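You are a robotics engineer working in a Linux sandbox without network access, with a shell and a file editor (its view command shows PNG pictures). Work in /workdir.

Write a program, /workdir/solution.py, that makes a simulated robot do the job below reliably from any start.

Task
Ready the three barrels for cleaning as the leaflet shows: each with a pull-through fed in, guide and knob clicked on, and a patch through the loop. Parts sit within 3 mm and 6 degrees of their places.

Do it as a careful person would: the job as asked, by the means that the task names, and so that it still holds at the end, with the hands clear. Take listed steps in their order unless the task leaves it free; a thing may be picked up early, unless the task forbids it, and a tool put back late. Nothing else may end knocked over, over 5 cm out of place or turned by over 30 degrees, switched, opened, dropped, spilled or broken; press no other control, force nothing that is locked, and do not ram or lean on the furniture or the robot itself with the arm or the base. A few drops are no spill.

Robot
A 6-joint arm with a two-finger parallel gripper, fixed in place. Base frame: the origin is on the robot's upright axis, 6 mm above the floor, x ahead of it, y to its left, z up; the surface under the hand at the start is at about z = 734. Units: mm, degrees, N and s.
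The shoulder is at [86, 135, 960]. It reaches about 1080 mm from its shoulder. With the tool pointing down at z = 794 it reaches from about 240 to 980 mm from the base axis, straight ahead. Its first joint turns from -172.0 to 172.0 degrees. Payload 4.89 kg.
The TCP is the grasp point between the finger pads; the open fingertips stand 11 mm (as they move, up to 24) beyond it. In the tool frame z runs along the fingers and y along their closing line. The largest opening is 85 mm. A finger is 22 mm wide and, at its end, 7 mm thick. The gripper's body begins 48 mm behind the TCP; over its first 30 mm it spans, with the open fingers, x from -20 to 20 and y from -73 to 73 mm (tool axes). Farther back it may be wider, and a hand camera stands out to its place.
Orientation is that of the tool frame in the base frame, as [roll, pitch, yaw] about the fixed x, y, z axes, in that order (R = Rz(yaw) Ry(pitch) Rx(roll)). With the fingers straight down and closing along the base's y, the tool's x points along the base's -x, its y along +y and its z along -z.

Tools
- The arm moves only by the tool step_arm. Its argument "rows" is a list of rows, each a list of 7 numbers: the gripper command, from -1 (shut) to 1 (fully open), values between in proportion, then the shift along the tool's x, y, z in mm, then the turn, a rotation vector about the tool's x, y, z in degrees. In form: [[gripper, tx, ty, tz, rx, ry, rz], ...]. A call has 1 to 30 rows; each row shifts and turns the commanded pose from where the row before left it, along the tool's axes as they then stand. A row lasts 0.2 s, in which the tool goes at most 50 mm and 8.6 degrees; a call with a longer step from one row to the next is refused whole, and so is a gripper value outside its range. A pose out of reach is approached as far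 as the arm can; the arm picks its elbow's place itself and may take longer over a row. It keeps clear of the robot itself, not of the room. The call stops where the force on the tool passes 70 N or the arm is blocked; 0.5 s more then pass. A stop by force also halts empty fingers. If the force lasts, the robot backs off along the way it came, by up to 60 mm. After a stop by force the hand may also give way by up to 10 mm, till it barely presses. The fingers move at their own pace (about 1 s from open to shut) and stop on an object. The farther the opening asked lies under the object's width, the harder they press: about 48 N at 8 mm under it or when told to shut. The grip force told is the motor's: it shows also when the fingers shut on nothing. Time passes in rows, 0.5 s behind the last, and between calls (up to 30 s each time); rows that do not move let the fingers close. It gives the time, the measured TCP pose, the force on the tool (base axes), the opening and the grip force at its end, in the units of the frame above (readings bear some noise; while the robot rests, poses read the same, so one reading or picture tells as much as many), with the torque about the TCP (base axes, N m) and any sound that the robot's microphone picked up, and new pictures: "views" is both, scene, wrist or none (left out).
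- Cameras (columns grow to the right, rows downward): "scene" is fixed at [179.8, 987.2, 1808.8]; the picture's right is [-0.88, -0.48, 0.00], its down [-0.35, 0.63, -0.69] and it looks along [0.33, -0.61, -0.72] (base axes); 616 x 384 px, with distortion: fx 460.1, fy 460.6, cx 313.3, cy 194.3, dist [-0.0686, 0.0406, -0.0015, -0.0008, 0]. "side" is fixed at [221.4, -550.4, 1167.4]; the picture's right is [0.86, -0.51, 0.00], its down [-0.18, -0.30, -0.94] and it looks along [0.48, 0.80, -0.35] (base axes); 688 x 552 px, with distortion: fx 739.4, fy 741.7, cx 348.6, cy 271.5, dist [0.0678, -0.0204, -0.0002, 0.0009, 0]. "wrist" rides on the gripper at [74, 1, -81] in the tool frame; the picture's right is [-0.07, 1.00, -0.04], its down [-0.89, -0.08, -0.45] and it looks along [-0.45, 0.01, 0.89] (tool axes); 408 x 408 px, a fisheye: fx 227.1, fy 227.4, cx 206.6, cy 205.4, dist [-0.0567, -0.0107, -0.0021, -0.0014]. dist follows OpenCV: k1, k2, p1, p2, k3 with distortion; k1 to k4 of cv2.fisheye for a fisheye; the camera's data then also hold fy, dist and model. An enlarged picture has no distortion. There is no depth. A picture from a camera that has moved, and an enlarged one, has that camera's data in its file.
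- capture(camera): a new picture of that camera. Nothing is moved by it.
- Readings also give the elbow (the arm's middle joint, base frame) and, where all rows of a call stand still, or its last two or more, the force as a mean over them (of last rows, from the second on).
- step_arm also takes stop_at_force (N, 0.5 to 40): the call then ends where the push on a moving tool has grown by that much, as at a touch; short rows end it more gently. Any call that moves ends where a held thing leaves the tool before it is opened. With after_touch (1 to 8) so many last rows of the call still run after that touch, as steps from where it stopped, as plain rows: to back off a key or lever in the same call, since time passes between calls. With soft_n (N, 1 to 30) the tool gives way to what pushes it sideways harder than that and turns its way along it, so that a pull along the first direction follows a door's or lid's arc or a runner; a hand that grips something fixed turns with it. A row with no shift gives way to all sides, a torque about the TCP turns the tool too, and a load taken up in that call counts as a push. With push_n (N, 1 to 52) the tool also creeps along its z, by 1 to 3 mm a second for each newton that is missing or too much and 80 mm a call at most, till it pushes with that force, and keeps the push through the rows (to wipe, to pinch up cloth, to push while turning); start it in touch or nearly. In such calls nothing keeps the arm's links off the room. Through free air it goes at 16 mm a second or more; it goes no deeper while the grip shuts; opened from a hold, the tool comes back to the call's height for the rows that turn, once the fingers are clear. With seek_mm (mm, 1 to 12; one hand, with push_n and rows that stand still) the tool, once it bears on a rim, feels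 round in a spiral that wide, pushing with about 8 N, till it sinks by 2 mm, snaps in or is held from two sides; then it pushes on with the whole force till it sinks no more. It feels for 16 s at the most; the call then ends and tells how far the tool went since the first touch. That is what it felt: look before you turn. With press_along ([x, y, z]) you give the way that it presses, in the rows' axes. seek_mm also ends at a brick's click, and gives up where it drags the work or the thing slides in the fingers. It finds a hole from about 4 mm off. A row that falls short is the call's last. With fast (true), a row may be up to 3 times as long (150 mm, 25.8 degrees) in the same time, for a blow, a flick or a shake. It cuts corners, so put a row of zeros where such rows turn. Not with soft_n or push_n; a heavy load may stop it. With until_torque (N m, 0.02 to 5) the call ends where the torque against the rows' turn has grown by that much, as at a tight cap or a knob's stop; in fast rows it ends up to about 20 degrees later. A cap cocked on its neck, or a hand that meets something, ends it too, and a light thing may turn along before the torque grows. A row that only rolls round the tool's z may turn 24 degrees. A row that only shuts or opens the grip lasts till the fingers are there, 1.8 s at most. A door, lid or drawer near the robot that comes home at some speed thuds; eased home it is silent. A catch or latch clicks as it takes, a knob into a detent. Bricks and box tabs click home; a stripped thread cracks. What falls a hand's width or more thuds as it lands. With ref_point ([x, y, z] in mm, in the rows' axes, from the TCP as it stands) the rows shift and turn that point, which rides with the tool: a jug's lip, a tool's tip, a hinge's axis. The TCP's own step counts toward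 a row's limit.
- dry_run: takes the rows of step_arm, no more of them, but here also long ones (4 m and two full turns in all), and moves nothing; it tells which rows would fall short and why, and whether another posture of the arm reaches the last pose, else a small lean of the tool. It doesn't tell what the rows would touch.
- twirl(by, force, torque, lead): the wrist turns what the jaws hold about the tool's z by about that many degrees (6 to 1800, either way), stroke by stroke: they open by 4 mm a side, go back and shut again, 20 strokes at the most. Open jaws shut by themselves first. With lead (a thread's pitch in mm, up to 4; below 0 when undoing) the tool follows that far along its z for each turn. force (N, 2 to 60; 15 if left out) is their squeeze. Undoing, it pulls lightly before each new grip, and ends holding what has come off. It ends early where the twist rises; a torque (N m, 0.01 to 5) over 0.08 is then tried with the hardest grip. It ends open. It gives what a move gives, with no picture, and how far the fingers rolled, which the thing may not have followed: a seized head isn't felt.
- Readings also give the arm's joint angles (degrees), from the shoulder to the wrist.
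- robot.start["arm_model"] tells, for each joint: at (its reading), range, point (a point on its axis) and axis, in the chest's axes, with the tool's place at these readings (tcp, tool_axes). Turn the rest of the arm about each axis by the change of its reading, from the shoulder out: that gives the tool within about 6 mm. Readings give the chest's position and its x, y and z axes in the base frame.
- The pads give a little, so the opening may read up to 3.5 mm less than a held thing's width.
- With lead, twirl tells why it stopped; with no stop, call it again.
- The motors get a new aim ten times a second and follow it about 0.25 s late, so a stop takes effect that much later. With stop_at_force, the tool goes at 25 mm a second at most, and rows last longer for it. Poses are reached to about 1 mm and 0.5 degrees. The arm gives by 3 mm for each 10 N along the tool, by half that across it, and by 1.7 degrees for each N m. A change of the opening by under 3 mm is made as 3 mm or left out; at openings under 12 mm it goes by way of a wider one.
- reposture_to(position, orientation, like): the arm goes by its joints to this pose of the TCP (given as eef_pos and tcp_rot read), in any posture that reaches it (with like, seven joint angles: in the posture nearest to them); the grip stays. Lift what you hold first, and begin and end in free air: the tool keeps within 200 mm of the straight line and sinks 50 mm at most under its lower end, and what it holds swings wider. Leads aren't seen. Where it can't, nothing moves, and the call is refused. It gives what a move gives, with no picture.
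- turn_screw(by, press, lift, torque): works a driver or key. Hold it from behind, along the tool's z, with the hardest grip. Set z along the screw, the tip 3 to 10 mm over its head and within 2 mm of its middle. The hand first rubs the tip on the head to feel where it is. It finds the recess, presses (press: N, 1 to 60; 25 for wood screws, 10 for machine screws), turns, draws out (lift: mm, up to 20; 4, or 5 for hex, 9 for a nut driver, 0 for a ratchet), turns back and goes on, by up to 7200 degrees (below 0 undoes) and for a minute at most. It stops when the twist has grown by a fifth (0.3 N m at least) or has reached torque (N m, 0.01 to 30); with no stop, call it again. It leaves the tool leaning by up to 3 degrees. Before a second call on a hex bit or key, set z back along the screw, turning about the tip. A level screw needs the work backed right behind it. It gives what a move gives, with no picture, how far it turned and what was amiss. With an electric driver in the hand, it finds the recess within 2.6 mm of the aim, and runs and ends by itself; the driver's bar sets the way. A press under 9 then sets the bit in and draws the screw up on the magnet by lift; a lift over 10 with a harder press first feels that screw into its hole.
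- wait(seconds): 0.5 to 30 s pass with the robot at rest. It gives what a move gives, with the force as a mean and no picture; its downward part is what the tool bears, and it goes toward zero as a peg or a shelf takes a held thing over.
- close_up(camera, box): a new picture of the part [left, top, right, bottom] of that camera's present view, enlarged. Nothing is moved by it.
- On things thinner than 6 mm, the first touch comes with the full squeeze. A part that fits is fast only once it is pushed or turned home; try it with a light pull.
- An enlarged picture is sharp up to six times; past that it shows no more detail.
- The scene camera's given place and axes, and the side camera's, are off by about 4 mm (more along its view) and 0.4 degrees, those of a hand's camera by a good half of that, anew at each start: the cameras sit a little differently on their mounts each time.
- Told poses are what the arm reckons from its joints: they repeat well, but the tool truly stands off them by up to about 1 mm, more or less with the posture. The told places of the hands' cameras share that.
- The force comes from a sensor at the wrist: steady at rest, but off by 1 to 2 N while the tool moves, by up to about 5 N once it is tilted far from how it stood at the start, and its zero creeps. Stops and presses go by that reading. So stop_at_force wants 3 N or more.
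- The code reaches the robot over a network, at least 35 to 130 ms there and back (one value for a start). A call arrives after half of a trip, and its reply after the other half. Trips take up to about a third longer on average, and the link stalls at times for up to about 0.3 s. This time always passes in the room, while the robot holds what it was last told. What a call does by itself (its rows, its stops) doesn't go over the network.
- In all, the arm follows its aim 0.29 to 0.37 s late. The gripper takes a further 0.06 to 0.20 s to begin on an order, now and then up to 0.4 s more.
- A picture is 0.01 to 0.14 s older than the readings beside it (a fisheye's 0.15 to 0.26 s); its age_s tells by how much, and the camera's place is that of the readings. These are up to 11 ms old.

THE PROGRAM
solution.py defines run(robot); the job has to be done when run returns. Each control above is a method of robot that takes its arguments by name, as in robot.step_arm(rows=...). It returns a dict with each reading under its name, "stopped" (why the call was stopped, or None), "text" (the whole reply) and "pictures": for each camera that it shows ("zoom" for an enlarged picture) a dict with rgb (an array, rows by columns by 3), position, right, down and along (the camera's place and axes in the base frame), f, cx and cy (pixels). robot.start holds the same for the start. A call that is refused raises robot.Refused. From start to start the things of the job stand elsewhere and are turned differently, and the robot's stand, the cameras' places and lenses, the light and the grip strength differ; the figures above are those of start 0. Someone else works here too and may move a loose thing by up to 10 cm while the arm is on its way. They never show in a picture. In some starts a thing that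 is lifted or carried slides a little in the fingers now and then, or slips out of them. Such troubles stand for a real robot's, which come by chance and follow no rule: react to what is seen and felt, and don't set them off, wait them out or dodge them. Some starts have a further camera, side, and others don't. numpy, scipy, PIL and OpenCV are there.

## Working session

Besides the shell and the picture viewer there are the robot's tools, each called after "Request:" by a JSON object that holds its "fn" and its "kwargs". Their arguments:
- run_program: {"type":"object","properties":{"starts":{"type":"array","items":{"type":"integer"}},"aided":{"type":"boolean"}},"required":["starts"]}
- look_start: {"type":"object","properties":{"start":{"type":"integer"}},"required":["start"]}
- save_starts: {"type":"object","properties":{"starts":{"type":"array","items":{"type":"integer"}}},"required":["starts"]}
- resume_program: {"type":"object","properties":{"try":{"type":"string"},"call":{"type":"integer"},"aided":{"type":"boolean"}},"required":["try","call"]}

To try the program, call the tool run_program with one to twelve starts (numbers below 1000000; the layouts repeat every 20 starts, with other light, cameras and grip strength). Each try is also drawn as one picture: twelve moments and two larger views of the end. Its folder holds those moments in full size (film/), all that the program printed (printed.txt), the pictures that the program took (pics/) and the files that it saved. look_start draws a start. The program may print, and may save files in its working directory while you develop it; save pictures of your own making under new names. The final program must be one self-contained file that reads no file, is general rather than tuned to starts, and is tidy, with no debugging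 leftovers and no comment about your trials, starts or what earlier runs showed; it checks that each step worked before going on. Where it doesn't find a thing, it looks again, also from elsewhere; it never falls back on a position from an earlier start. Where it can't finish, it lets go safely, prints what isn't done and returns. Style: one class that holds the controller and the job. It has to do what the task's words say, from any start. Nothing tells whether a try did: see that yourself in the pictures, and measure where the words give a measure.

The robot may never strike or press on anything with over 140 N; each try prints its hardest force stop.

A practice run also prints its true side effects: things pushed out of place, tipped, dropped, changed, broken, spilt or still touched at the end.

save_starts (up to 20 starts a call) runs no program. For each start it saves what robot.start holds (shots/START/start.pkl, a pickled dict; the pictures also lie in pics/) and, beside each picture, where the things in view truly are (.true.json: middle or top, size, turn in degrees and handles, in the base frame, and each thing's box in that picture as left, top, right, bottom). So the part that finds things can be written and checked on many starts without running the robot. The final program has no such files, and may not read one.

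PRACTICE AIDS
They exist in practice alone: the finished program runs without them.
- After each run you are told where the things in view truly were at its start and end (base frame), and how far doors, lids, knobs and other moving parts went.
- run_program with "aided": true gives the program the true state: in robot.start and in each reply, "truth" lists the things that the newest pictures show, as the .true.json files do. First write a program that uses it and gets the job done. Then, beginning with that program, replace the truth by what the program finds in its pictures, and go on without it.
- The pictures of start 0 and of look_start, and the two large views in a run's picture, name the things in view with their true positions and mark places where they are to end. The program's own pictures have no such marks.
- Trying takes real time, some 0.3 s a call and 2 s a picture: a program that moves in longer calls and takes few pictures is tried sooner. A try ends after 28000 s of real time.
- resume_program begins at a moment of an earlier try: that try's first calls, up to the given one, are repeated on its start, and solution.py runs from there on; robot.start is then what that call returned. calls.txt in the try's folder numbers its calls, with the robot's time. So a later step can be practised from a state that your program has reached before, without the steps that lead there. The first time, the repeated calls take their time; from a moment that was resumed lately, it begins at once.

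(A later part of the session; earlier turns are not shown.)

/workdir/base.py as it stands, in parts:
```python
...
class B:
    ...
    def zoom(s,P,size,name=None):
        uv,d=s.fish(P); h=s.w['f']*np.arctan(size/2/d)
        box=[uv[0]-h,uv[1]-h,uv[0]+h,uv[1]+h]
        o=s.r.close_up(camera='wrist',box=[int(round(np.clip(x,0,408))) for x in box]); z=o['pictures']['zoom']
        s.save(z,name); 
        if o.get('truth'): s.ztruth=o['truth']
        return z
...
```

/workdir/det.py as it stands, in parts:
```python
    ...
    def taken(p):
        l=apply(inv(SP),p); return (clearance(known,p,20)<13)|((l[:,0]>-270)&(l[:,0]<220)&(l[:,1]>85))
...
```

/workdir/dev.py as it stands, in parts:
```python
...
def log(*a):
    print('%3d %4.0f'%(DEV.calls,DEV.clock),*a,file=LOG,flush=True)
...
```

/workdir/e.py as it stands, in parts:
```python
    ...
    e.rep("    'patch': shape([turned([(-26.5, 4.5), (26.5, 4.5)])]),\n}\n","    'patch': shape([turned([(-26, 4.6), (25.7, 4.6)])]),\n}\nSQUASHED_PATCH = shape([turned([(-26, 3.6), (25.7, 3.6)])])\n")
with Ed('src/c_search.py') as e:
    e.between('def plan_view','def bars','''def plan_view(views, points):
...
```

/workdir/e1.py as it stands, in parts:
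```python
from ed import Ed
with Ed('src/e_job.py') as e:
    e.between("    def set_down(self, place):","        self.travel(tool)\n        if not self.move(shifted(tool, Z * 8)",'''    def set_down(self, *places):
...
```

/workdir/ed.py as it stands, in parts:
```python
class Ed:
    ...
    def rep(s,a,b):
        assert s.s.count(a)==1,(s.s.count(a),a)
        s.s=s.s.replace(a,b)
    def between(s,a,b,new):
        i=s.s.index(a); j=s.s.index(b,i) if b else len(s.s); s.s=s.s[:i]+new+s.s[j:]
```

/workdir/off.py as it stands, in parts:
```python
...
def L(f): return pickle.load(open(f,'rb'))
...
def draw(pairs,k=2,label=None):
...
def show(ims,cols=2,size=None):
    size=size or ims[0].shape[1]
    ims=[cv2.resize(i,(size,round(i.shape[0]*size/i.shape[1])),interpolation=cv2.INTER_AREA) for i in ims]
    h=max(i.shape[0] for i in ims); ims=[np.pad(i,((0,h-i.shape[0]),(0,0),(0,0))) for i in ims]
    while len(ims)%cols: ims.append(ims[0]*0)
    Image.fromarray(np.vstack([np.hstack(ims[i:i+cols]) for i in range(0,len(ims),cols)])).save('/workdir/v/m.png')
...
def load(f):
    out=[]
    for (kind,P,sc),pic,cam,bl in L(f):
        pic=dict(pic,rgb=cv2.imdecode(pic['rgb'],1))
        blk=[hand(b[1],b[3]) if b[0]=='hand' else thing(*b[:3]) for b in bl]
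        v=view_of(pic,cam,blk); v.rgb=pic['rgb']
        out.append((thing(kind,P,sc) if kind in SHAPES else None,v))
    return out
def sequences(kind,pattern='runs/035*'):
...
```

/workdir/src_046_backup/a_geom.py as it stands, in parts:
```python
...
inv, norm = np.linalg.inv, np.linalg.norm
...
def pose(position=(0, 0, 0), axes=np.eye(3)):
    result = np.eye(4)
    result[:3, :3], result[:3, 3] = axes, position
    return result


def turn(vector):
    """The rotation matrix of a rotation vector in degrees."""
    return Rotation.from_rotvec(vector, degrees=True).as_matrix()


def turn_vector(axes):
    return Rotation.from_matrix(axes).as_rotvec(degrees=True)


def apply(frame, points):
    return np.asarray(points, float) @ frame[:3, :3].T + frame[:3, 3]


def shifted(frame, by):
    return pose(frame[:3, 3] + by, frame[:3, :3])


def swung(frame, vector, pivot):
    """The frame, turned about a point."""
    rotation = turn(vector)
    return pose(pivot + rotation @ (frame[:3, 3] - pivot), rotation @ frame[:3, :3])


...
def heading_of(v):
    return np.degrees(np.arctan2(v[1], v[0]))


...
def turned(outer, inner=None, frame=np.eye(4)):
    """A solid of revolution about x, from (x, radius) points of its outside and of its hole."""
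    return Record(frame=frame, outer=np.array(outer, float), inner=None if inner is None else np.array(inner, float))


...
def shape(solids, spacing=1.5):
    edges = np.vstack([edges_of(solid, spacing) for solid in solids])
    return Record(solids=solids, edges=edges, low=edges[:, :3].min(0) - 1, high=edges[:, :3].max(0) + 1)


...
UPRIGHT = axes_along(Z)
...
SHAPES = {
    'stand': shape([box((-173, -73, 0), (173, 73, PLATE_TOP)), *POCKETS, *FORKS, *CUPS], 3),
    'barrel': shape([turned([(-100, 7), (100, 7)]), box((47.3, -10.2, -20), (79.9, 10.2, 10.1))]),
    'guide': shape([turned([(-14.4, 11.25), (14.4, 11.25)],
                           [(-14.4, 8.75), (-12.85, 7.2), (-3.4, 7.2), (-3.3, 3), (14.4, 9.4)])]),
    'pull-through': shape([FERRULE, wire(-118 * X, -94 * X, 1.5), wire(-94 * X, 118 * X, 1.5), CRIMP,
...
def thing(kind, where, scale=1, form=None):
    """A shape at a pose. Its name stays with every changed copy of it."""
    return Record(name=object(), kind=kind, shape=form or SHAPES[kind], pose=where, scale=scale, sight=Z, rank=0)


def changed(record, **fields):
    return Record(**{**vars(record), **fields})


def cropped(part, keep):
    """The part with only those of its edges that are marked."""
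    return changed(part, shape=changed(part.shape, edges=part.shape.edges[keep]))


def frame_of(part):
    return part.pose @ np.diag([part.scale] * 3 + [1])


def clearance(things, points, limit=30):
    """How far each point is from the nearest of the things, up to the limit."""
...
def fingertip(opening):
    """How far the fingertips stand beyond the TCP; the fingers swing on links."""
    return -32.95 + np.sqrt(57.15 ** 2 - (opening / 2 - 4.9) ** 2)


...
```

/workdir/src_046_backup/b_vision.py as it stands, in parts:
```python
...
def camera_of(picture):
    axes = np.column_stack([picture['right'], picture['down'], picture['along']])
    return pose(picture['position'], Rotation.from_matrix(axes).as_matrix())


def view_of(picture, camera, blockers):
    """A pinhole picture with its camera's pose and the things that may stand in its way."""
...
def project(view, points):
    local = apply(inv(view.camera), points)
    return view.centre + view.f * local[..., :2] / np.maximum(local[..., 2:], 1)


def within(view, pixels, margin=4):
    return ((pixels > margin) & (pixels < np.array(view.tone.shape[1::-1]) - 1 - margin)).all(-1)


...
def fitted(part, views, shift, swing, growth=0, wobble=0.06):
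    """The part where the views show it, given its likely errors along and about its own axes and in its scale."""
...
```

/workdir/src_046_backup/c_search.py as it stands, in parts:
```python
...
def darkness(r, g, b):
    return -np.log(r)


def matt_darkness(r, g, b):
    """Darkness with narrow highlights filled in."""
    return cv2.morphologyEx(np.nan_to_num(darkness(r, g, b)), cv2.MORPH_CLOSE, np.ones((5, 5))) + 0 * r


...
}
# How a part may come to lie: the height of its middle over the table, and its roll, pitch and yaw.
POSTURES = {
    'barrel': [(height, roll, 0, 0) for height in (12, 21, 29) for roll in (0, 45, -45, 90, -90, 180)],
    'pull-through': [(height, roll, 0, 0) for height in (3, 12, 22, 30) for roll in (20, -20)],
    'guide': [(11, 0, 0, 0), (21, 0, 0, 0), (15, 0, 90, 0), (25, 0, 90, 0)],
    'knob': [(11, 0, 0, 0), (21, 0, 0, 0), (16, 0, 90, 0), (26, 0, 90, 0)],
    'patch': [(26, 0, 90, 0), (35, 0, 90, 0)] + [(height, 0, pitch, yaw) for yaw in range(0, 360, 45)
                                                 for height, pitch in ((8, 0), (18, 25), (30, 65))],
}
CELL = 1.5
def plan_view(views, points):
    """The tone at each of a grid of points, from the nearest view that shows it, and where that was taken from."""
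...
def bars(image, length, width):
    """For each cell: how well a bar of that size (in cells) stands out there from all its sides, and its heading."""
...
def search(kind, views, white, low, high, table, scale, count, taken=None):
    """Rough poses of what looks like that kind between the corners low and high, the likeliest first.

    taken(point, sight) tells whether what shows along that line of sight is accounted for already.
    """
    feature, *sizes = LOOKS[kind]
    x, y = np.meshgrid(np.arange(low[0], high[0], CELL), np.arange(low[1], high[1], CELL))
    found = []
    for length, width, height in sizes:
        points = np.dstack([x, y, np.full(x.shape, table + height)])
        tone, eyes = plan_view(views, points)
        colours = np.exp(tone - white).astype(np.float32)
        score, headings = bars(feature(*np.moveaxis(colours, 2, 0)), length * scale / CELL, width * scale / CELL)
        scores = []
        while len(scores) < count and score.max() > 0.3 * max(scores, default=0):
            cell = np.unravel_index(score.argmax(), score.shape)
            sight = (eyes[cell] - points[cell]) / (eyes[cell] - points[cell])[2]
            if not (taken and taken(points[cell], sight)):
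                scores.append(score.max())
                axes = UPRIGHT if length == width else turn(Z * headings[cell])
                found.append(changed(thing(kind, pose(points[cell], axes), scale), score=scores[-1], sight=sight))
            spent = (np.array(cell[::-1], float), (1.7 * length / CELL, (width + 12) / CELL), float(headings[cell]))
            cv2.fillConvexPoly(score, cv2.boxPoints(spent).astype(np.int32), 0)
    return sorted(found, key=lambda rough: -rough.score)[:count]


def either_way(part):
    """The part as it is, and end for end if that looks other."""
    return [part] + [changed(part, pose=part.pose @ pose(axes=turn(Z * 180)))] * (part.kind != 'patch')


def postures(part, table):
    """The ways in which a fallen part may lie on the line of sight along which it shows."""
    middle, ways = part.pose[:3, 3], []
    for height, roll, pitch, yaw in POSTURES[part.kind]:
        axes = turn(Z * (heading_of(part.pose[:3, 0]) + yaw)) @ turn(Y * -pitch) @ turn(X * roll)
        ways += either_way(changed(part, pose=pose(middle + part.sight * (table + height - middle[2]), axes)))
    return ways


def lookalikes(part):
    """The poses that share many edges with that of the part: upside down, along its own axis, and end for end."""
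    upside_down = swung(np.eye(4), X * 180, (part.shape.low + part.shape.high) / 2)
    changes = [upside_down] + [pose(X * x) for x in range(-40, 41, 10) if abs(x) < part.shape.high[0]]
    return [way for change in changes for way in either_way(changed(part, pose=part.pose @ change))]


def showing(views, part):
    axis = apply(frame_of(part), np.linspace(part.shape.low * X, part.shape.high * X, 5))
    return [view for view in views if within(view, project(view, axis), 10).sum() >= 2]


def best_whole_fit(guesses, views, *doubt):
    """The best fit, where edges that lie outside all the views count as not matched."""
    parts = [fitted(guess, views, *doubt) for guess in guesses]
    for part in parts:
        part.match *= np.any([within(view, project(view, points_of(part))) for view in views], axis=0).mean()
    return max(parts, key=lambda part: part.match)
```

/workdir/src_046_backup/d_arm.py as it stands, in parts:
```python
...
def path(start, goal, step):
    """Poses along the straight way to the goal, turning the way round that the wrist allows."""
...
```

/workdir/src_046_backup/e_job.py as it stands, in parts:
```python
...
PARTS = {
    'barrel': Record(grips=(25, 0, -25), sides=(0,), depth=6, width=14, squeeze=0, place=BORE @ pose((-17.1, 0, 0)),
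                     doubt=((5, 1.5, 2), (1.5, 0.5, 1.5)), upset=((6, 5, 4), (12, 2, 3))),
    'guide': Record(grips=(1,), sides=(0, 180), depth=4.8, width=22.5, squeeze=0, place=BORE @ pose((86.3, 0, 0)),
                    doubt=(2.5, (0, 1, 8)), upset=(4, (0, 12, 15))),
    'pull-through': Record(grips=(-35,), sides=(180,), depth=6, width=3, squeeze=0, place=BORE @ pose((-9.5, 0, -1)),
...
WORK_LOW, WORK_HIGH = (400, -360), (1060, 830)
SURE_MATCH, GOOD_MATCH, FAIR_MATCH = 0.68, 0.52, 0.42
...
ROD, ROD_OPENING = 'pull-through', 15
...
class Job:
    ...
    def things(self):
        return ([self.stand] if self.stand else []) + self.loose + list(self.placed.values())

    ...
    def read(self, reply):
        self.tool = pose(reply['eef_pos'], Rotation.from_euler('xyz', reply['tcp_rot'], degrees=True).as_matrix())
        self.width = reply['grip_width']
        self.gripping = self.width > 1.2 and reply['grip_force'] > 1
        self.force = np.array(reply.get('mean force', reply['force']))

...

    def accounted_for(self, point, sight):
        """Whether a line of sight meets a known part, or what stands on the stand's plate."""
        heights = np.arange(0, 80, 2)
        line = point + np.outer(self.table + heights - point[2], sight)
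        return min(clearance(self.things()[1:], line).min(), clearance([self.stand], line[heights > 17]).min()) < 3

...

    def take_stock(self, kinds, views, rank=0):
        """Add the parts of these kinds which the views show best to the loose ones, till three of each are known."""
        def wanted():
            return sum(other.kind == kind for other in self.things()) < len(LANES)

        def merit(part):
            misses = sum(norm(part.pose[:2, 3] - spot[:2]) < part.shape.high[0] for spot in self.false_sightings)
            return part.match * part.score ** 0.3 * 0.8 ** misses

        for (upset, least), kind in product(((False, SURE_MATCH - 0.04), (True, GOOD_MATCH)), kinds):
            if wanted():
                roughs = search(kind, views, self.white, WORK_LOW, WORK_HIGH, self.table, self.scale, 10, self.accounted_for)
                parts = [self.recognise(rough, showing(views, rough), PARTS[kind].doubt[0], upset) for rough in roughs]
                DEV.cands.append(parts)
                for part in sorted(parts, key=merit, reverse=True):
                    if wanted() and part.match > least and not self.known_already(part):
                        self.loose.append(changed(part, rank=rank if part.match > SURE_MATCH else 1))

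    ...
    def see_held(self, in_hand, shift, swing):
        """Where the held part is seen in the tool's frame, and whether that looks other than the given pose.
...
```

```bash
cd /workdir && cat > t4.py <<'E'
exec(open('off.py').read())
import re
DEV=Record(cands=[])
def resurvey(d,call):
    """the survey that ended at this call, with the job's state before it"""
    l=[l for l in open(d+'/log.txt') if 'calib' in l][-1]; A=[np.array(a.split(),float) for a in re.findall(r'\[(.*?)\]',l) if "'" not in a]
    corr=pose(A[2],turn(A[3])); vs=[]
    calls=[l for l in open(d+'/calls.txt') if 'close_up' in l]
    k=sum(int(re.search(r'\d+',l)[0])<=call for l in calls)
    for f in sorted(glob.glob(d+'/pics/*zoom.json'),key=lambda f:int(re.search(r'(\d+)_zoom',f)[1]))[k-10:k]:
        j=json.load(open(f))
        if j['position'][2]<1080 : continue
        j['rgb']=np.array(Image.open(f[:-4]+'png').convert('RGB')); v=view_of(j,camera_of(j)@corr,[]); v.rgb=j['rgb']; vs.append(v)
    S=L(max((f for f in glob.glob(d+'/state*') if int(f.split('state')[1][:-4])<call),key=lambda f:int(f.split('state')[1][:-4])))
    s=Job.__new__(Job); s.stand=thing(*S['stand']); s.loose=[thing(*p) for p in S['loose']]; s.placed={k:thing(*p) for k,p in S['placed'].items()}; s.white=S['white']; s.false_sightings=[]
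    return s,vs
CASES=[('047_start80',153,'barrel',(771,204)),('047_start82',281,'barrel',(734,294)),('047_start86',322,'pull-through',(804,80))]
if __name__=='__main__':
  ims=[]
  for d,call,kind,xy in CASES:
    s,vs=resurvey('runs/'+d,call); s.loose=[p for p in s.loose if p.kind!=kind]
    for v in vs: v.blockers=s.things()
    t=time.time(); DEV.cands=[]; s.take_stock([kind],vs)
    print(d,len(vs),'%.0fs'%(time.time()-t),xy,[p.pose[:3,3].round() for p in s.loose if p.kind==kind])
    R=search(kind,vs,s.white,WORK_LOW,WORK_HIGH,s.table,s.scale,10,s.accounted_for)
    for r,p in zip(R,DEV.cands[-1]): print('   ',r.pose[:2,3].round(),'%4.0f %.2f ->'%(heading_of(r.pose[:3,0]),r.score),p.pose[:3,3].round(),'%.2f'%p.match)
    p=min(DEV.cands[-1],key=lambda p:norm(p.pose[:2,3]-xy)); g=thing(kind,pose((*xy,s.table+20)))
    ims+=draw([(p,v) for v in sorted(vs,key=lambda v:norm(project(v,g.pose[:3,3])-v.centre))[:2]])
  show(ims[:4],4,400)
E
head -3 runs/047_start80/calls.txt | cut -c1-150; ls runs/047_start80/pics | wc -l; python t4.py
```

```text
1 2.0 s step_arm
2 2.1 s close_up
3 4.2 s step_arm
1266
047_start80 10 88s (771, 204) [array([772., 493., 759.]), array([741., 629., 741.])]
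    [ 751. -330.]   90 0.26 -> [741. 629. 741.] 0.59
    [592. 429.]   75 0.23 -> [ 751. -339.  763.] 0.34
    [548. 627.]    2 0.21 -> [575. 417. 737.] 0.51
    [416. -93.]   90 0.20 -> [557. 633. 734.] 0.66
    [908.   8.]   77 0.19 -> [416. -70. 759.] 0.38
    [636. 130.]   94 0.19 -> [913.   7. 737.] 0.67
    [793. 228.]  165 0.19 -> [624. 155. 755.] 0.48
    [702.  21.]  167 0.17 -> [811. 223. 735.] 0.66
    [415. 144.]   90 0.16 -> [719.  15. 731.] 0.61
    [736. 554.]    6 0.15 -> [405. 115. 758.] 0.26
047_start82 10 79s (734, 294) [array([653., 274., 743.])]
    [764. 698.]  178 0.42 -> [808. 702. 759.] 0.50
    [475. -20.]   90 0.29 -> [460. -16. 744.] 0.43
    [936. 696.]  176 0.25 -> [954. 711. 730.] 0.50
    [1010.  200.]   73 0.23 -> [1030.  209.  736.] 0.52
    [676. 278.]   88 0.22 -> [669. 235. 748.] 0.60
    [757. -68.]   90 0.19 -> [746. -75. 736.] 0.52
    [ 838. -243.]  151 0.17 -> [ 892. -257.  757.] 0.43
    [ 871. -237.]  170 0.17 -> [ 902. -252.  755.] 0.45
    [ 900. -208.]   29 0.16 -> [ 895. -212.  761.] 0.47
    [ 874. -202.]   63 0.16 -> [653. 274. 743.] 0.67
047_start86 10 5s (804, 80) [array([683., 229., 754.]), array([715., 231., 754.]), array([802.,  80., 750.])]
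    [730. 216.]   93 0.36 -> [729. 216. 758.] 0.35
    [650. 687.]    0 0.30 -> [683. 229. 754.] 0.80
    [650. 495.]   97 0.28 -> [715. 231. 754.] 0.80
    [822. 699.]    8 0.27 -> [659. 687. 754.] 0.40
    [ 752. -138.]   98 0.20 -> [652. 493. 756.] 0.27
    [412.  36.]   89 0.15 -> [822. 698. 752.] 0.52
    [862. 543.]   93 0.15 -> [802.  80. 750.] 0.74
    [940. 206.]   93 0.14 -> [ 750. -139.  745.] 0.40
    [568. 516.]   94 0.13 -> [412.  37. 754.] 0.18
    [ 624. -208.]   97 0.12 -> [861. 547. 753.] 0.42
```

View /workdir/v/m.png

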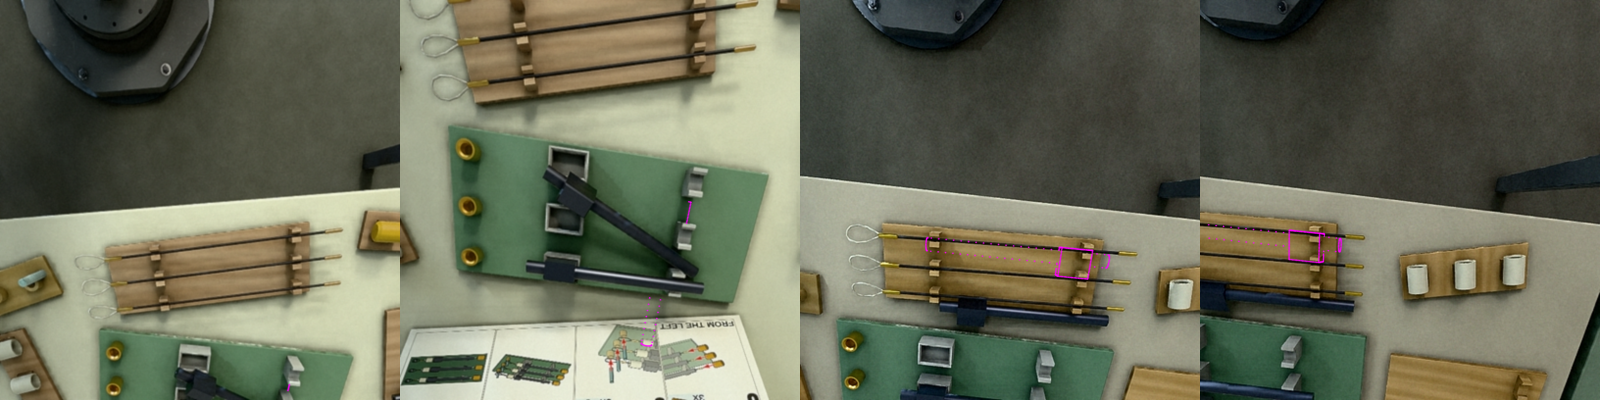

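```bash
cd /workdir && cat > t5.py <<'E'
exec(open('t4.py').read().split("if __name__")[0])
ims=[]
for d,call,kind,xy in CASES[:2]:
    s,vs=resurvey('runs/'+d,call)
    x, y = np.meshgrid(np.arange(xy[0]-150, xy[0]+150, CELL), np.arange(xy[1]-150, xy[1]+150, CELL))
    P=np.dstack([x,y,0*x+s.table+29]); tone,eyes=plan_view(vs,P); c=np.exp(tone-s.white).astype(np.float32); F=matt_darkness(*np.moveaxis(c,2,0))
    sc,h=bars(F,200*s.scale/CELL,14*s.scale/CELL); k=np.unravel_index(sc[85:115,85:115].argmax(),(30,30)); k=(k[0]+85,k[1]+85)
    sight=(eyes[k]-P[k])/(eyes[k]-P[k])[2]
    print(sc[k],P[k],h[k],s.accounted_for(P[k],sight),[p.pose[:3,3] for p in s.loose if p.kind==kind])
    ims+=[np.clip(c-50,0,255).astype(np.uint8),cv2.cvtColor(np.clip(sc*500,0,255).astype(np.uint8),cv2.COLOR_GRAY2RGB)]
show(ims,4,350)
E
python t5.py
```

```text
0.1523104 [759.   186.   762.85] 52.32558 False [array([771.62, 491.95, 759.77]), array([767.45, 177.27, 754.06])]
0.33400723 [728.   286.5  759.12] 90.0 True [array([670.2 , 225.46, 746.77])]
```

View /workdir/v/m.png

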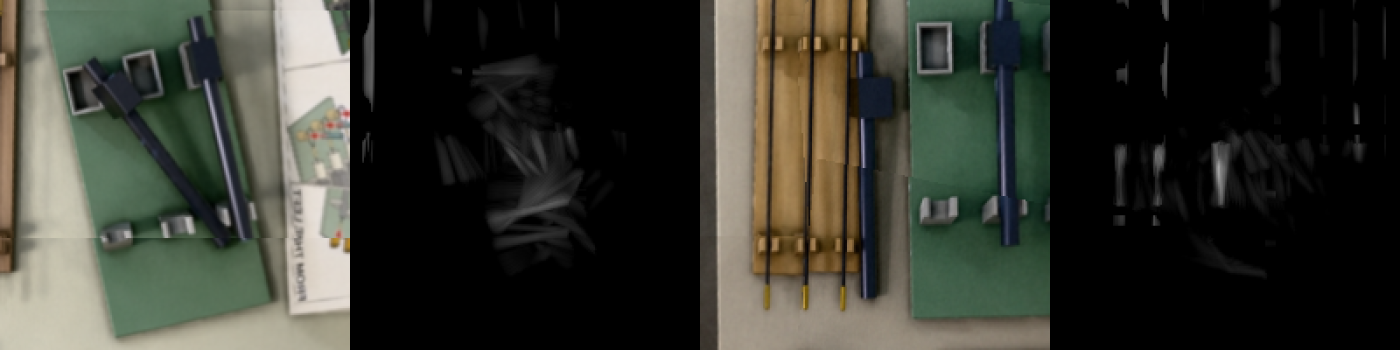

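```bash
cd /workdir && python - <<'E'
exec(open('off.py').read())
from collections import Counter
for k in ('patch','barrel'):
    print(k,Counter(len(s) for s in sequences(k,'runs/04[56]*')),Counter(len(s) for s in sequences(k,'runs/047*')))
    print([s[0][5:21] for s in sequences(k,'runs/04[5-7]*') if len(s)>4 and 'start80' not in s[0]])
E
grep -h "MISHAP" runs/04[56]*/log.txt | cut -c10-70 | sort | uniq -c | sort -rn | head -12; grep -c "does not go into the bore" runs/04[5-7]*/log.txt | grep -v ":0"
```

```text
patch Counter({4: 61, 1: 2, 16: 1}) Counter({4: 15, 1: 8, 16: 1})
['046_start63/d141', '047_start84/d191']
barrel Counter({4: 65, 1: 3, 6: 1}) Counter({4: 25, 1: 12, 16: 9, 6: 2, 12: 1, 10: 1})
['045_start50/d017']
      8 MISHAP the fingers met something on their way
      7 MISHAP the pull-through has moved
      6 MISHAP the guide lies where it cannot be gripped
      4 MISHAP the pull-through does not go into the bore
      4 MISHAP no barrel is to be seen
      3 MISHAP the fingers missed the guide
      3 MISHAP stopped in row 2: the held thing left the tool; the co
      2 MISHAP stopped in row 4: the held thing left the tool; the co
      1 MISHAP the tip does not go into the knob
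      1 MISHAP the pull-through has slid in the fingers
      1 MISHAP the loop is not over the cup
      1 MISHAP the fingers missed the pull-through
runs/045_start54/log.txt:1
runs/045_start58/log.txt:1
runs/046_start65/log.txt:2
runs/047_start84/log.txt:1
runs/047_start85/log.txt:2
runs/047_start87/log.txt:2
```

```bash
cd /workdir && grep -n -B6 -A14 "d141_held" runs/046_start63/log.txt | cut -d- -f2- | cut -c1-135; grep -A12 "patch does not" runs/046_start63/log.txt | cut -c1-135; echo; for r in 046_start65 047_start87; do grep -B6 "does not go into the bore" runs/$r/log.txt | cut -c1-135 | grep -v "lane True" | head -7; done
```

```text
623  934 AT patch 52.9 [-0.7 -0.6  0. ] [-0.  -0.2  0. ]
623  934 ===== patch 0
625  937  lane True 0.69 0.35 0.40 0.00 [0.1 0.  0. ] [ 0.   0.  -0.1] barrel [0.  0.1] d138_lane
626  937  loop True 0.61 [-1.   0.9 -0.2] roll -22 err [ 0.5  0.5 -0.9]  d139_rod
630  946 inspect patch [697.5 -83.3 774.4] 0.82/1 by [ 1.2 -0.7  0.2] [-0.   0.4 -0.2] err [-0.5  0.7 -0.6] d140_ins
630  946  grasp [ 0.  -0.  33.8] tilt 0 j6 36 room 10.0 open 20 back 0.0 roll -79 -> 0  0.0s
0.1  0.2] [ 0. -0.  0.] err [-0.  -0.1 -0.6] d141_held
642  961  lane True 0.75 0.40 0.75 0.82 [ 0.2 -0.3  0. ] [0.  0.  0.1] barrel [-0.3  0.1] d142_lane
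644  963  held 0.78 SLID w 6.5 [ 1.  -0.1  0.4] [ 0.1  3.7 -0. ] err [-0.1  0.1 -0.5] d143_held
646  965  held 0.79  w 6.5 [ 0.1 -0.1  0.1] [ 0.   0.4 -0. ] err [-1.6  1.2 -0.9] d144_held
648  969    STOP stopped in row 11: the force on the tool changed by as much  of 12 [-0.1, 0.2, 0.5]
649  969  held 0.69  w 6.5 [ 0.1 -0.3 -0.3] [ 0.9 -0.  -0. ] err [-1.3  0.9 -1.9] d145_held
651  970  held 0.77 SLID w 6.5 [ 0.8 -0.2 -0.1] [ 0.5  2.4 -0. ] err [-1.3  0.8 -1.6] d146_held
653  974    STOP stopped in row 11: the force on the tool changed by as much  of 12 [0.1, 0.3, 0.0]
654  974  held 0.71  w 6.5 [-0.  -0.  -0.5] [ 0.2 -0.  -0. ] err [-1.1  1.4 -2.2] d147_held
656  976  held 0.74  w 6.5 [-0.  -0.1 -0.6] [ 0.4 -0.1 -0. ] err [-1.9  1.5 -2.5] d148_held
658  980    STOP stopped in row 12: the force on the tool changed by as much  of 12 [0.0, 0.7, 0.2]
659  980  held 0.71 SLID w 6.5 [ 0.1 -0.2 -1.1] [ 0.8 -0.  -0.1] err [-1.6  1.2 -2.3] d149_held
661  982  held 0.74  w 6.5 [ 0.1 -0.  -0.1] [ 0.1  0.  -0. ] err [-1.7  1.6 -0.9] d150_held
665  988    STOP stopped in row 11: the force on the tool changed by as much  of 12 [0.0, 0.2, 0.9]
666  988  held 0.74  w 6.5 [ 0.2  0.2 -0.6] [-0.4  0.   0. ] err [-1.3  1.  -1.8] d151_held

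284  426  grasp [-35.9   0.   18.1] tilt 1 j6 103 room 7.9 open 15 back 0.0 roll -21 -> -0  0.0s
292  438  held 0.85  w 2.7 [ 0.3  0.  -0. ] [ 0.   0.  -0.1] err [-0.5 -0.  -1.5] d057_held
298  446  held 0.85  w 2.7 [-0.2  0.   0.9] [-0.   0.9 -0. ] err [-0.2 -0.3 -1.3] d059_held
300  448  held 0.85  w 2.7 [-0.1 -0.1  0.3] [-0.  -0.1  0.1] err [-0.6 -0.2 -0.6] d060_held
302  452    STOP stopped in row 7: the force on the tool changed by as much a of 19 [0.0, -0.4, 0.0]
303  453 MISHAP the pull-through does not go into the bore
--
334  495  grasp [-33.8  -0.   18.1] tilt 2 j6 111 room 6.0 open 15 back 0.0 roll 22 -> -0  0.0s
344  509  held 0.91  w 2.4 [-0.3 -0.1 -0. ] [ 0.   0.  -0.1] err [ 0.4 -0.7 -0.4] d050_held
350  517  held 0.84  w 2.4 [-0.1 -0.3  0.7] [0.  2.  0.2] err [-0.2 -1.3  3.8] d052_held
352  520  held 0.84  w 2.4 [-0.  -0.3  0.7] [0.  2.1 0.3] err [-0.1 -1.4  3.4] d053_held
356  525    STOP stopped in row 5: the force on the tool changed by as much a of 18 [-0.5, -0.1, -0.8]
357  526 MISHAP the pull-through does not go into the bore
--
```

```bash
cd /workdir && python - <<'E'
exec(open('off.py').read())
ims=[]
for f in ('046_start63/d141','046_start63/d143','047_start84/d193','047_start84/d194'):
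    ims+=draw(load('runs/'+f+'_held.pkl'))
show([i[60:756,250:570] for i in ims],4)
E
```

```text
(no output)
```

View /workdir/v/m.png

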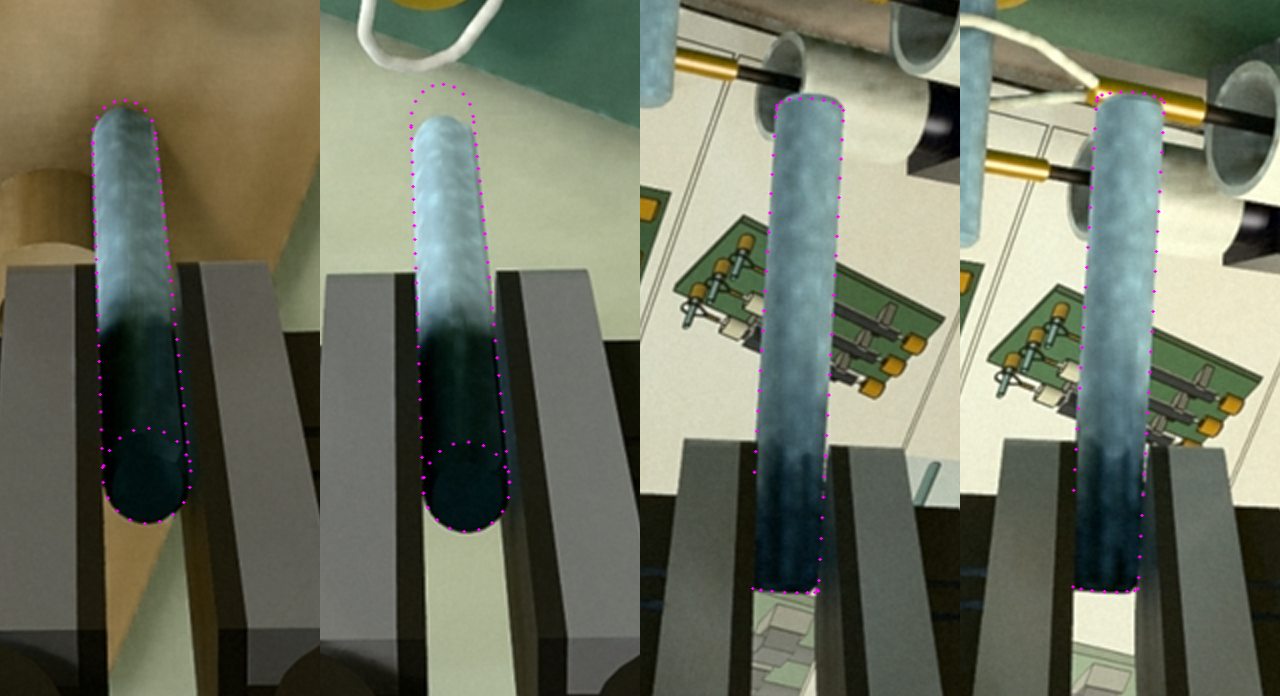

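```bash
cd /workdir && cat > t6.py <<'E'
exec(open('off.py').read())
import re
def info(f):
    d=os.path.dirname(f); l=[l for l in open(d+'/log.txt') if l.rstrip().endswith(os.path.basename(f)[:-4])][0]
    return float(re.search(r' w ([\d.]+)',l)[1]), np.array(re.search(r'err \[(.*?)\]',l)[1].split(),float), 'SLID' in l
def cases(kind,pat='runs/04[5-7]*'):
    for seq in sequences(kind,pat):
        if len(seq)<2: continue
        out=[]
        for f in seq[:3]:
            (p,v),=load(f); tool=[b for b in v.blockers if b.kind=='hand'][0].pose; w,e,sl=info(f)
            v.blockers=[b for b in v.blockers if b.kind=='hand']
            out.append(Record(f=f[5:21],view=v,tool=tool,w=w,e=tool[:3,:3].T@e,sl=sl,part=p))
            if sl: break
        yield out
def job(c,kind,in_hand):
    s=Job.__new__(Job); s.stand=Record(scale=c.part.scale); s.tool=c.tool; s.width=c.w; s.look=lambda *a:c.view
    g=-(in_hand[:3,3]-Z*(fingertip(PARTS[kind].width)-PARTS[kind].depth))@in_hand[:3,0]
    s.held=changed(thing(kind,np.eye(4),c.part.scale),in_hand=in_hand,grip=g); return s
def start(c):
    H=inv(c.tool)@c.part.pose; H[1]/=norm(H[1,:3]); return H
if __name__=='__main__':
    _fit=fit; M=[]
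    def fit(a,b):
        r=_fit(a,b); M.append(r[1]); return r
    for kind in sys.argv[1:]:
        rows=[]
        for seq in cases(kind):
            H=start(seq[0])
            for c in seq[1:]:
                s=job(c,kind,H); M.clear()
                try: r,sl=s.see_held(H,2.5,4)
                except Mishap: print('lost',c.f); continue
                try: s.see_held(H,0.4,0.25)
                except Mishap: pass
                rows.append((c.f,sl,turn_vector(r[:3,:3]@H[:3,:3].T)[1],M[0],M[-1],(c.e-seq[0].e)))
        print(kind,len(rows),'swing sd %.2f'%np.std([r[2] for r in rows]),'gain p50/p95/max',np.percentile([r[3]-r[4] for r in rows],[50,95,100]),'match %.3f'%np.mean([r[3] for r in rows]))
        for r in rows:
            if r[1] or abs(r[2])>(1.7 if kind!=ROD else 1.1) or norm(r[5])>2.2: print('  ',r[0],int(r[1]),'%.1f  %.2f %.2f'%r[2:5],r[5].round(1))
E
python t6.py patch pull-through
```

```text
patch 153 swing sd 0.52 gain p50/p95/max [0.01 0.06 0.09] match 0.780
   045_start57/d153 1 -1.3  0.77 0.71 [ 0.6  0.5 -0.4]
   046_start62/d154 1 -0.5  0.68 0.68 [-1.1  0.4  0.4]
   046_start65/d155 1 -0.7  0.74 0.65 [-0.1 -0.6 -0.2]
   047_start83/d158 1 -0.8  0.77 0.71 [-0.4 -0.4 -0.2]
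   047_start84/d153 1 -0.6  0.74 0.73 [ 0.5 -0.4 -0.3]
   047_start84/d194 1 3.6  0.82 0.77 [-0.6  0.   0.5]
   047_start85/d135 1 0.5  0.61 0.59 [-0.5  0.6  0.1]
   047_start85/d145 1 0.9  0.79 0.77 [-0.1  0.7 -0. ]
pull-through 179 swing sd 0.75 gain p50/p95/max [0.   0.02 0.05] match 0.836
   045_start50/d046 0 1.9  0.74 0.73 [-0.6 -0.2  0.6]
   045_start50/d061 0 1.5  0.75 0.72 [ 0.  -0.2  0.6]
   045_start52/d066 0 1.5  0.86 0.86 [-0.8  0.4 -1. ]
   045_start54/d074 0 1.9  0.78 0.75 [-0.3 -0.8 -2.7]
   045_start54/d075 0 1.6  0.79 0.77 [ 0.4 -1.1 -2.6]
   045_start55/d044 0 1.7  0.89 0.87 [ 0.4  0.2 -0.4]
   045_start55/d059 0 2.0  0.87 0.87 [ 0.2  0.4 -0.1]
   045_start55/d074 0 1.5  0.86 0.87 [-0.5 -0.3 -0.7]
   045_start57/d044 0 1.2  0.78 0.75 [ 0.5 -0.3  0.2]
   045_start57/d059 0 1.2  0.76 0.74 [0.1 0.2 0.2]
   045_start58/d056 0 1.3  0.86 0.85 [-0.1  0.8 -0.2]
   045_start58/d061 0 1.2  0.85 0.83 [ 0.4  0.4 -0. ]
   046_start60/d055 0 1.2  0.85 0.85 [-0.6 -0.4 -0.1]
   046_start60/d088 0 1.5  0.85 0.86 [ 0.2 -0.2  0.1]
   046_start62/d059 0 1.6  0.76 0.72 [ 0.  -0.3 -1. ]
   046_start64/d044 0 1.3  0.82 0.85 [0.  0.2 0.6]
   046_start65/d044 0 1.1  0.84 0.82 [-0.   0.6 -0.5]
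   046_start65/d079 0 -2.4  0.83 0.78 [-0.5 -0.1 -3.4]
   046_start65/d080 0 1.4  0.84 0.82 [ 0.  -0.2 -3.3]
   046_start66/d074 0 1.8  0.84 0.82 [-0.2  0.4  0.2]
   046_start69/d071 1 3.6  0.84 0.81 [ 0.1  0.6 -0.1]
   046_start73/d074 1 3.8  0.87 0.84 [-1.  -0.7 -4.4]
   046_start78/d059 0 1.1  0.76 0.77 [ 0.8 -0.1 -0.5]
   047_start80/d253 0 1.9  0.84 0.83 [-1.   0.1  0.8]
   047_start84/d049 0 1.4  0.85 0.83 [ 0.7  0.2 -2.1]
   047_start85/d058 0 1.6  0.81 0.80 [-1.  -0.6  0. ]
   047_start86/d059 0 1.3  0.83 0.83 [0.6 0.2 1. ]
   047_start87/d052 0 2.0  0.84 0.83 [-0.7 -0.5 -4.2]
   047_start87/d053 0 2.1  0.84 0.79 [-0.8 -0.4 -3.8]
```

```bash
cd /workdir && cat > t7.py <<'E'
exec(open('t6.py').read().split("if __name__")[0])
fs=[]
for d in sorted(glob.glob('runs/04[67]*')):
    fs+=[d+'/'+l.split()[-1]+'.pkl' for l in open(d+'/log.txt') if 'inspect patch' in l and ' 0.' in l][:2]
D=[load(f) for f in fs]
for name,prof in dict(sharp=[(-25.8,4.47),(25.8,4.47)],c5=[(-25.9,4),(-25.4,4.47),(25.4,4.47),(25.9,4)],c10=[(-26,3.5),(-25,4.47),(25,4.47),(26,3.5)],low=[(-26,3.3),(-24.8,4.47),(25.8,4.47)]).items():
    sh=shape([turned(prof)]); R=[fitted(changed(pr[0][0],shape=sh),[v for _,v in pr],1,(0,1,1),0.02) for pr in D]
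    print(name,'%.3f'%np.mean([r.match for r in R]),'%.3f'%np.mean([r.scale/pr[0][0].scale for r,pr in zip(R,D)]))
ims=[cv2.resize(v.rgb[60:350,60:350],None,fx=2.7,fy=2.7,interpolation=cv2.INTER_CUBIC) for _,v in load('runs/047_start84/d190_ins.pkl')]
show(ims,2)
E
python t7.py
```

```text
sharp 0.837 0.991
c5 0.749 0.997
c10 0.782 0.998
low 0.835 0.995
```

```bash
cd /workdir && cat > t7.py <<'E'
exec(open('t6.py').read().split("if __name__")[0])
S=list(cases('patch')); rng=np.random.default_rng(1)
for sp in (1.5,4,8):
    SHAPES['patch']=shape([turned([(-25.8,4.47),(25.8,4.47)])],sp); E=[];E2=[];Ms=[]
    _fit=globals().get('_f0') or fit; _f0=_fit
    def fit(a,b):
        r=_f0(a,b); Ms.append(r[1]); return r
    for seq in S:
        H=start(seq[0])
        for i,c in enumerate(seq[1:]):
            s=job(c,'patch',H); tip=lambda P:apply(P,X*-25.8*c.part.scale); across=np.cross(H[:3,0],Y)
            r,sl=s.see_held(H,2.5,4); E.append(((tip(r)-tip(H))@across,sl))
            H2=shifted(swung(H,Y*(5 if i else -5),apply(H,X*s.held.grip)),Z*-1.5); r,sl=s.see_held(H2,2.5,4); E2.append((tip(r if sl else H2)-tip(H))@across)
    E=np.array(E); E2=np.abs(E2); print(sp,'tip mean %.2f sd %.2f'%(E[:,0].mean(),E[:,0].std()),'false',E[E[:,1]>0,0].round(1),'| slid: >1.5: %d of %d'%((E2>1.5).sum(),len(E2)),'min match %.2f'%min(Ms))
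E
python t7.py
```

```text
1.5 tip mean -0.29 sd 0.37 false [-0.9 -0.4 -0.4 -0.4 -0.4  2.7  0.4  0.5] | slid: >1.5: 67 of 153 min match 0.47
4 tip mean -0.27 sd 0.40 false [ 0.7 -0.9  1.6 -0.6 -0.4 -0.3 -0.4 -0.4  2.8] | slid: >1.5: 63 of 153 min match 0.51
8 tip mean -0.28 sd 0.35 false [-0.9 -0.8 -0.8 -0.8 -0.9  0.2 -0.4 -0.3 -0.4 -0.4 -0.4  2.5] | slid: >1.5: 55 of 153 min match 0.51
```

```bash
cd /workdir && cat ed.py | head -20; python - <<'E'
from ed import Ed
with Ed('src/c_search.py') as e:
    e.rep("    return -np.log(r)\n","    return -np.log(np.maximum(r, g))\n")
    e.rep("""# How a part may come to lie: the height of its middle over the table, and its roll, pitch and yaw.
POSTURES = {
    'barrel': [(height, roll, 0, 0) for height in (12, 21, 29) for roll in (0, 45, -45, 90, -90, 180)],
    'pull-through': [(height, roll, 0, 0) for height in (3, 12, 22, 30) for roll in (20, -20)],
    'guide': [(11, 0, 0, 0), (21, 0, 0, 0), (15, 0, 90, 0), (25, 0, 90, 0)],
    'knob': [(11, 0, 0, 0), (21, 0, 0, 0), (16, 0, 90, 0), (26, 0, 90, 0)],
    'patch': [(26, 0, 90, 0), (35, 0, 90, 0)] + [(height, 0, pitch, yaw) for yaw in range(0, 360, 45)
                                                 for height, pitch in ((8, 0), (18, 25), (30, 65))],
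}""","""# How a part may come to lie: the height of its middle over the table, and its pitch and yaw.
POSTURES = {
    'barrel': [(11, 0, 0), *product(range(20, 60, 9), (0, 9, -9), [0])],
    'pull-through': [(3, 0, 0), *product(range(12, 60, 10), (0, 5, -5), [0])],
    'guide': [(11, 0, 0), (21, 0, 0), (32, 0, 0), (15, 90, 0), (25, 90, 0)],
    'knob': [(11, 0, 0), (21, 0, 0), (32, 0, 0), (16, 90, 0), (26, 90, 0)],
    'patch': [(26, 90, 0), (35, 90, 0)] + [(height, pitch, yaw) for yaw in range(0, 360, 45)
                                           for height, pitch in ((8, 0), (18, 25), (30, 65))],
}""")
    e.rep("    taken(point, sight) tells whether what shows along that line of sight is accounted for already.\n","    taken(rough) tells whether what shows there is accounted for already.\n")
    e.rep("""            if not (taken and taken(points[cell], sight)):
                scores.append(score.max())
                axes = UPRIGHT if length == width else turn(Z * headings[cell])
                found.append(changed(thing(kind, pose(points[cell], axes), scale), score=scores[-1], sight=sight))
""","""            axes = UPRIGHT if length == width else turn(Z * headings[cell])
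            rough = changed(thing(kind, pose(points[cell], axes), scale), score=score.max(), sight=sight)
            if not (taken and taken(rough)):
                scores.append(rough.score)
                found.append(rough)
""")
    e.between("def postures(part, table):","def showing(views, part):",'''def postures(part, table):
    """The ways in which a fallen part's axis may lie on the line of sight along which it shows."""
    middle, ways = part.pose[:3, 3], []
    for height, pitch, yaw in POSTURES[part.kind]:
        axes = turn(Z * (heading_of(part.pose[:3, 0]) + yaw)) @ turn(Y * -pitch)
        ways.append(changed(part, pose=pose(middle + part.sight * (table + height - middle[2]), axes)))
    return ways


def lookalikes(part):
    """The poses that share the part's axis: rolled about it, shifted along it, and end for end."""
    rolls = {'barrel': range(45, 360, 45), 'pull-through': (22, -22, 45, -45)}.get(part.kind, ())
    changes = [pose(axes=turn(X * roll)) for roll in rolls]
    changes += [pose(X * x) for x in range(-40, 41, 10) if abs(x) < part.shape.high[0]]
    return [way for change in changes for way in either_way(changed(part, pose=part.pose @ change))]


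def axis_of(part):
    return apply(frame_of(part), np.linspace(part.shape.low * X, part.shape.high * X, 5))


''')
    e.rep("""    axis = apply(frame_of(part), np.linspace(part.shape.low * X, part.shape.high * X, 5))
    return [view for view in views if within(view, project(view, axis), 10).sum() >= 2]""","""    return [view for view in views if within(view, project(view, axis_of(part)), 10).sum() >= 2]""")
with Ed('src/e_job.py') as e:
    e.between("    def accounted_for(self, point, sight):","    def take_stock(",'''    def accounted_for(self, rough):
        """Whether the lines of sight to a rough pose meet a known part, or what stands on the stand's plate."""
        heights = np.arange(0, 80, 2)
        lines = axis_of(rough)[1:4, None] + np.outer(self.table + heights - rough.pose[2, 3], rough.sight)
        parts = [part for part in self.things()[1:] if part.kind != ROD or rough.kind == ROD]
        gaps = np.minimum(clearance(parts, lines).min(1), clearance([self.stand], lines[:, heights > 17]).min(1))
        return np.median(gaps) < 3

    def recognise(self, guess, views, shift, upset=True):
        """The part as the views show it: about as the guess has it, or else upset in any way that it may lie."""
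        spec = PARTS[guess.kind]
        part = best_whole_fit(either_way(guess), views, shift, spec.doubt[1])
        if upset and part.match < SURE_MATCH:
            core = cropped(guess, norm(guess.shape.edges[:, 1:3], axis=1) < spec.width / 2 + 1)
            fallen = changed(best_whole_fit(postures(core, self.table), views, *spec.upset), shape=guess.shape)
            for _ in range(2):
                fallen = best_whole_fit(lookalikes(fallen), views, (4, 1.5, 1.5), spec.upset[1] * np.array([1, 0.4, 0.4]))
            if fallen.match > part.match + 0.06:
                return fallen
        return part

''')
E
grep -n "def between" -A8 ed.py; python t4.py
```

```text
class Ed:
    def __init__(s,f): s.f='/workdir/'+f; s.s=open(s.f).read()
    def __enter__(s): return s
    def __exit__(s,t,*a):
        if t is None: open(s.f,'w').write(s.s)
    def rep(s,a,b):
        assert s.s.count(a)==1,(s.s.count(a),a)
        s.s=s.s.replace(a,b)
    def between(s,a,b,new):
        i=s.s.index(a); j=s.s.index(b,i) if b else len(s.s); s.s=s.s[:i]+new+s.s[j:]
9:    def between(s,a,b,new):
10-        i=s.s.index(a); j=s.s.index(b,i) if b else len(s.s); s.s=s.s[:i]+new+s.s[j:]
047_start80 10 103s (771, 204) [array([772., 493., 759.]), array([757., 184., 765.])]
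    [739. 621.]    0 0.35 -> [752. 625. 744.] 0.61
    [ 751. -330.]   90 0.27 -> [ 755. -412.  767.] 0.48
    [592. 429.]   75 0.23 -> [757. 184. 765.] 0.78
    [566. 628.]  174 0.22 -> [577. 359. 737.] 0.54
    [416. -93.]   90 0.20 -> [563. 629. 745.] 0.62
    [636. 130.]   94 0.19 -> [407. -64. 781.] 0.40
    [908.   8.]   77 0.18 -> [624. 177. 757.] 0.48
    [416. 144.]   90 0.16 -> [899.  -5. 789.] 0.67
    [736. 554.]    6 0.15 -> [411. 183. 755.] 0.27
    [618. 117.]   94 0.15 -> [782. 562. 757.] 0.56
047_start82 10 107s (734, 294) [array([725., 293., 745.])]
    [748. 698.]  178 0.39 -> [758. 709. 736.] 0.49
    [475. -18.]   90 0.28 -> [468. -16. 741.] 0.40
    [920. 696.]  176 0.28 -> [881. 704. 733.] 0.54
    [676. 278.]   88 0.22 -> [725. 293. 745.] 0.81
    [1010.  200.]   73 0.19 -> [669. 257. 748.] 0.61
    [758. -26.]   92 0.19 -> [1000.  219.  784.] 0.58
    [ 841. -244.]  151 0.17 -> [747. -15. 734.] 0.50
    [ 877. -238.]  169 0.16 -> [ 881. -269.  751.] 0.48
    [ 900. -208.]   29 0.16 -> [ 895. -242.  745.] 0.45
    [643. 276.]   88 0.16 -> [ 895. -212.  761.] 0.47
047_start86 10 5s (804, 80) [array([683., 229., 754.]), array([715., 231., 754.]), array([802.,  80., 750.])]
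    [730. 216.]   93 0.36 -> [729. 216. 758.] 0.35
    [733. 692.]    8 0.29 -> [683. 229. 754.] 0.80
    [650. 495.]   97 0.28 -> [715. 231. 754.] 0.80
    [619. 686.]    0 0.22 -> [730. 691. 754.] 0.51
    [ 752. -138.]   98 0.20 -> [652. 493. 756.] 0.27
    [412.  36.]   89 0.15 -> [802.  80. 750.] 0.74
    [862. 543.]   93 0.15 -> [619. 685. 753.] 0.40
    [940. 206.]   93 0.14 -> [ 750. -139.  745.] 0.40
    [568. 516.]   94 0.13 -> [412.  37. 754.] 0.18
    [ 624. -208.]   97 0.12 -> [861. 547. 753.] 0.42
```

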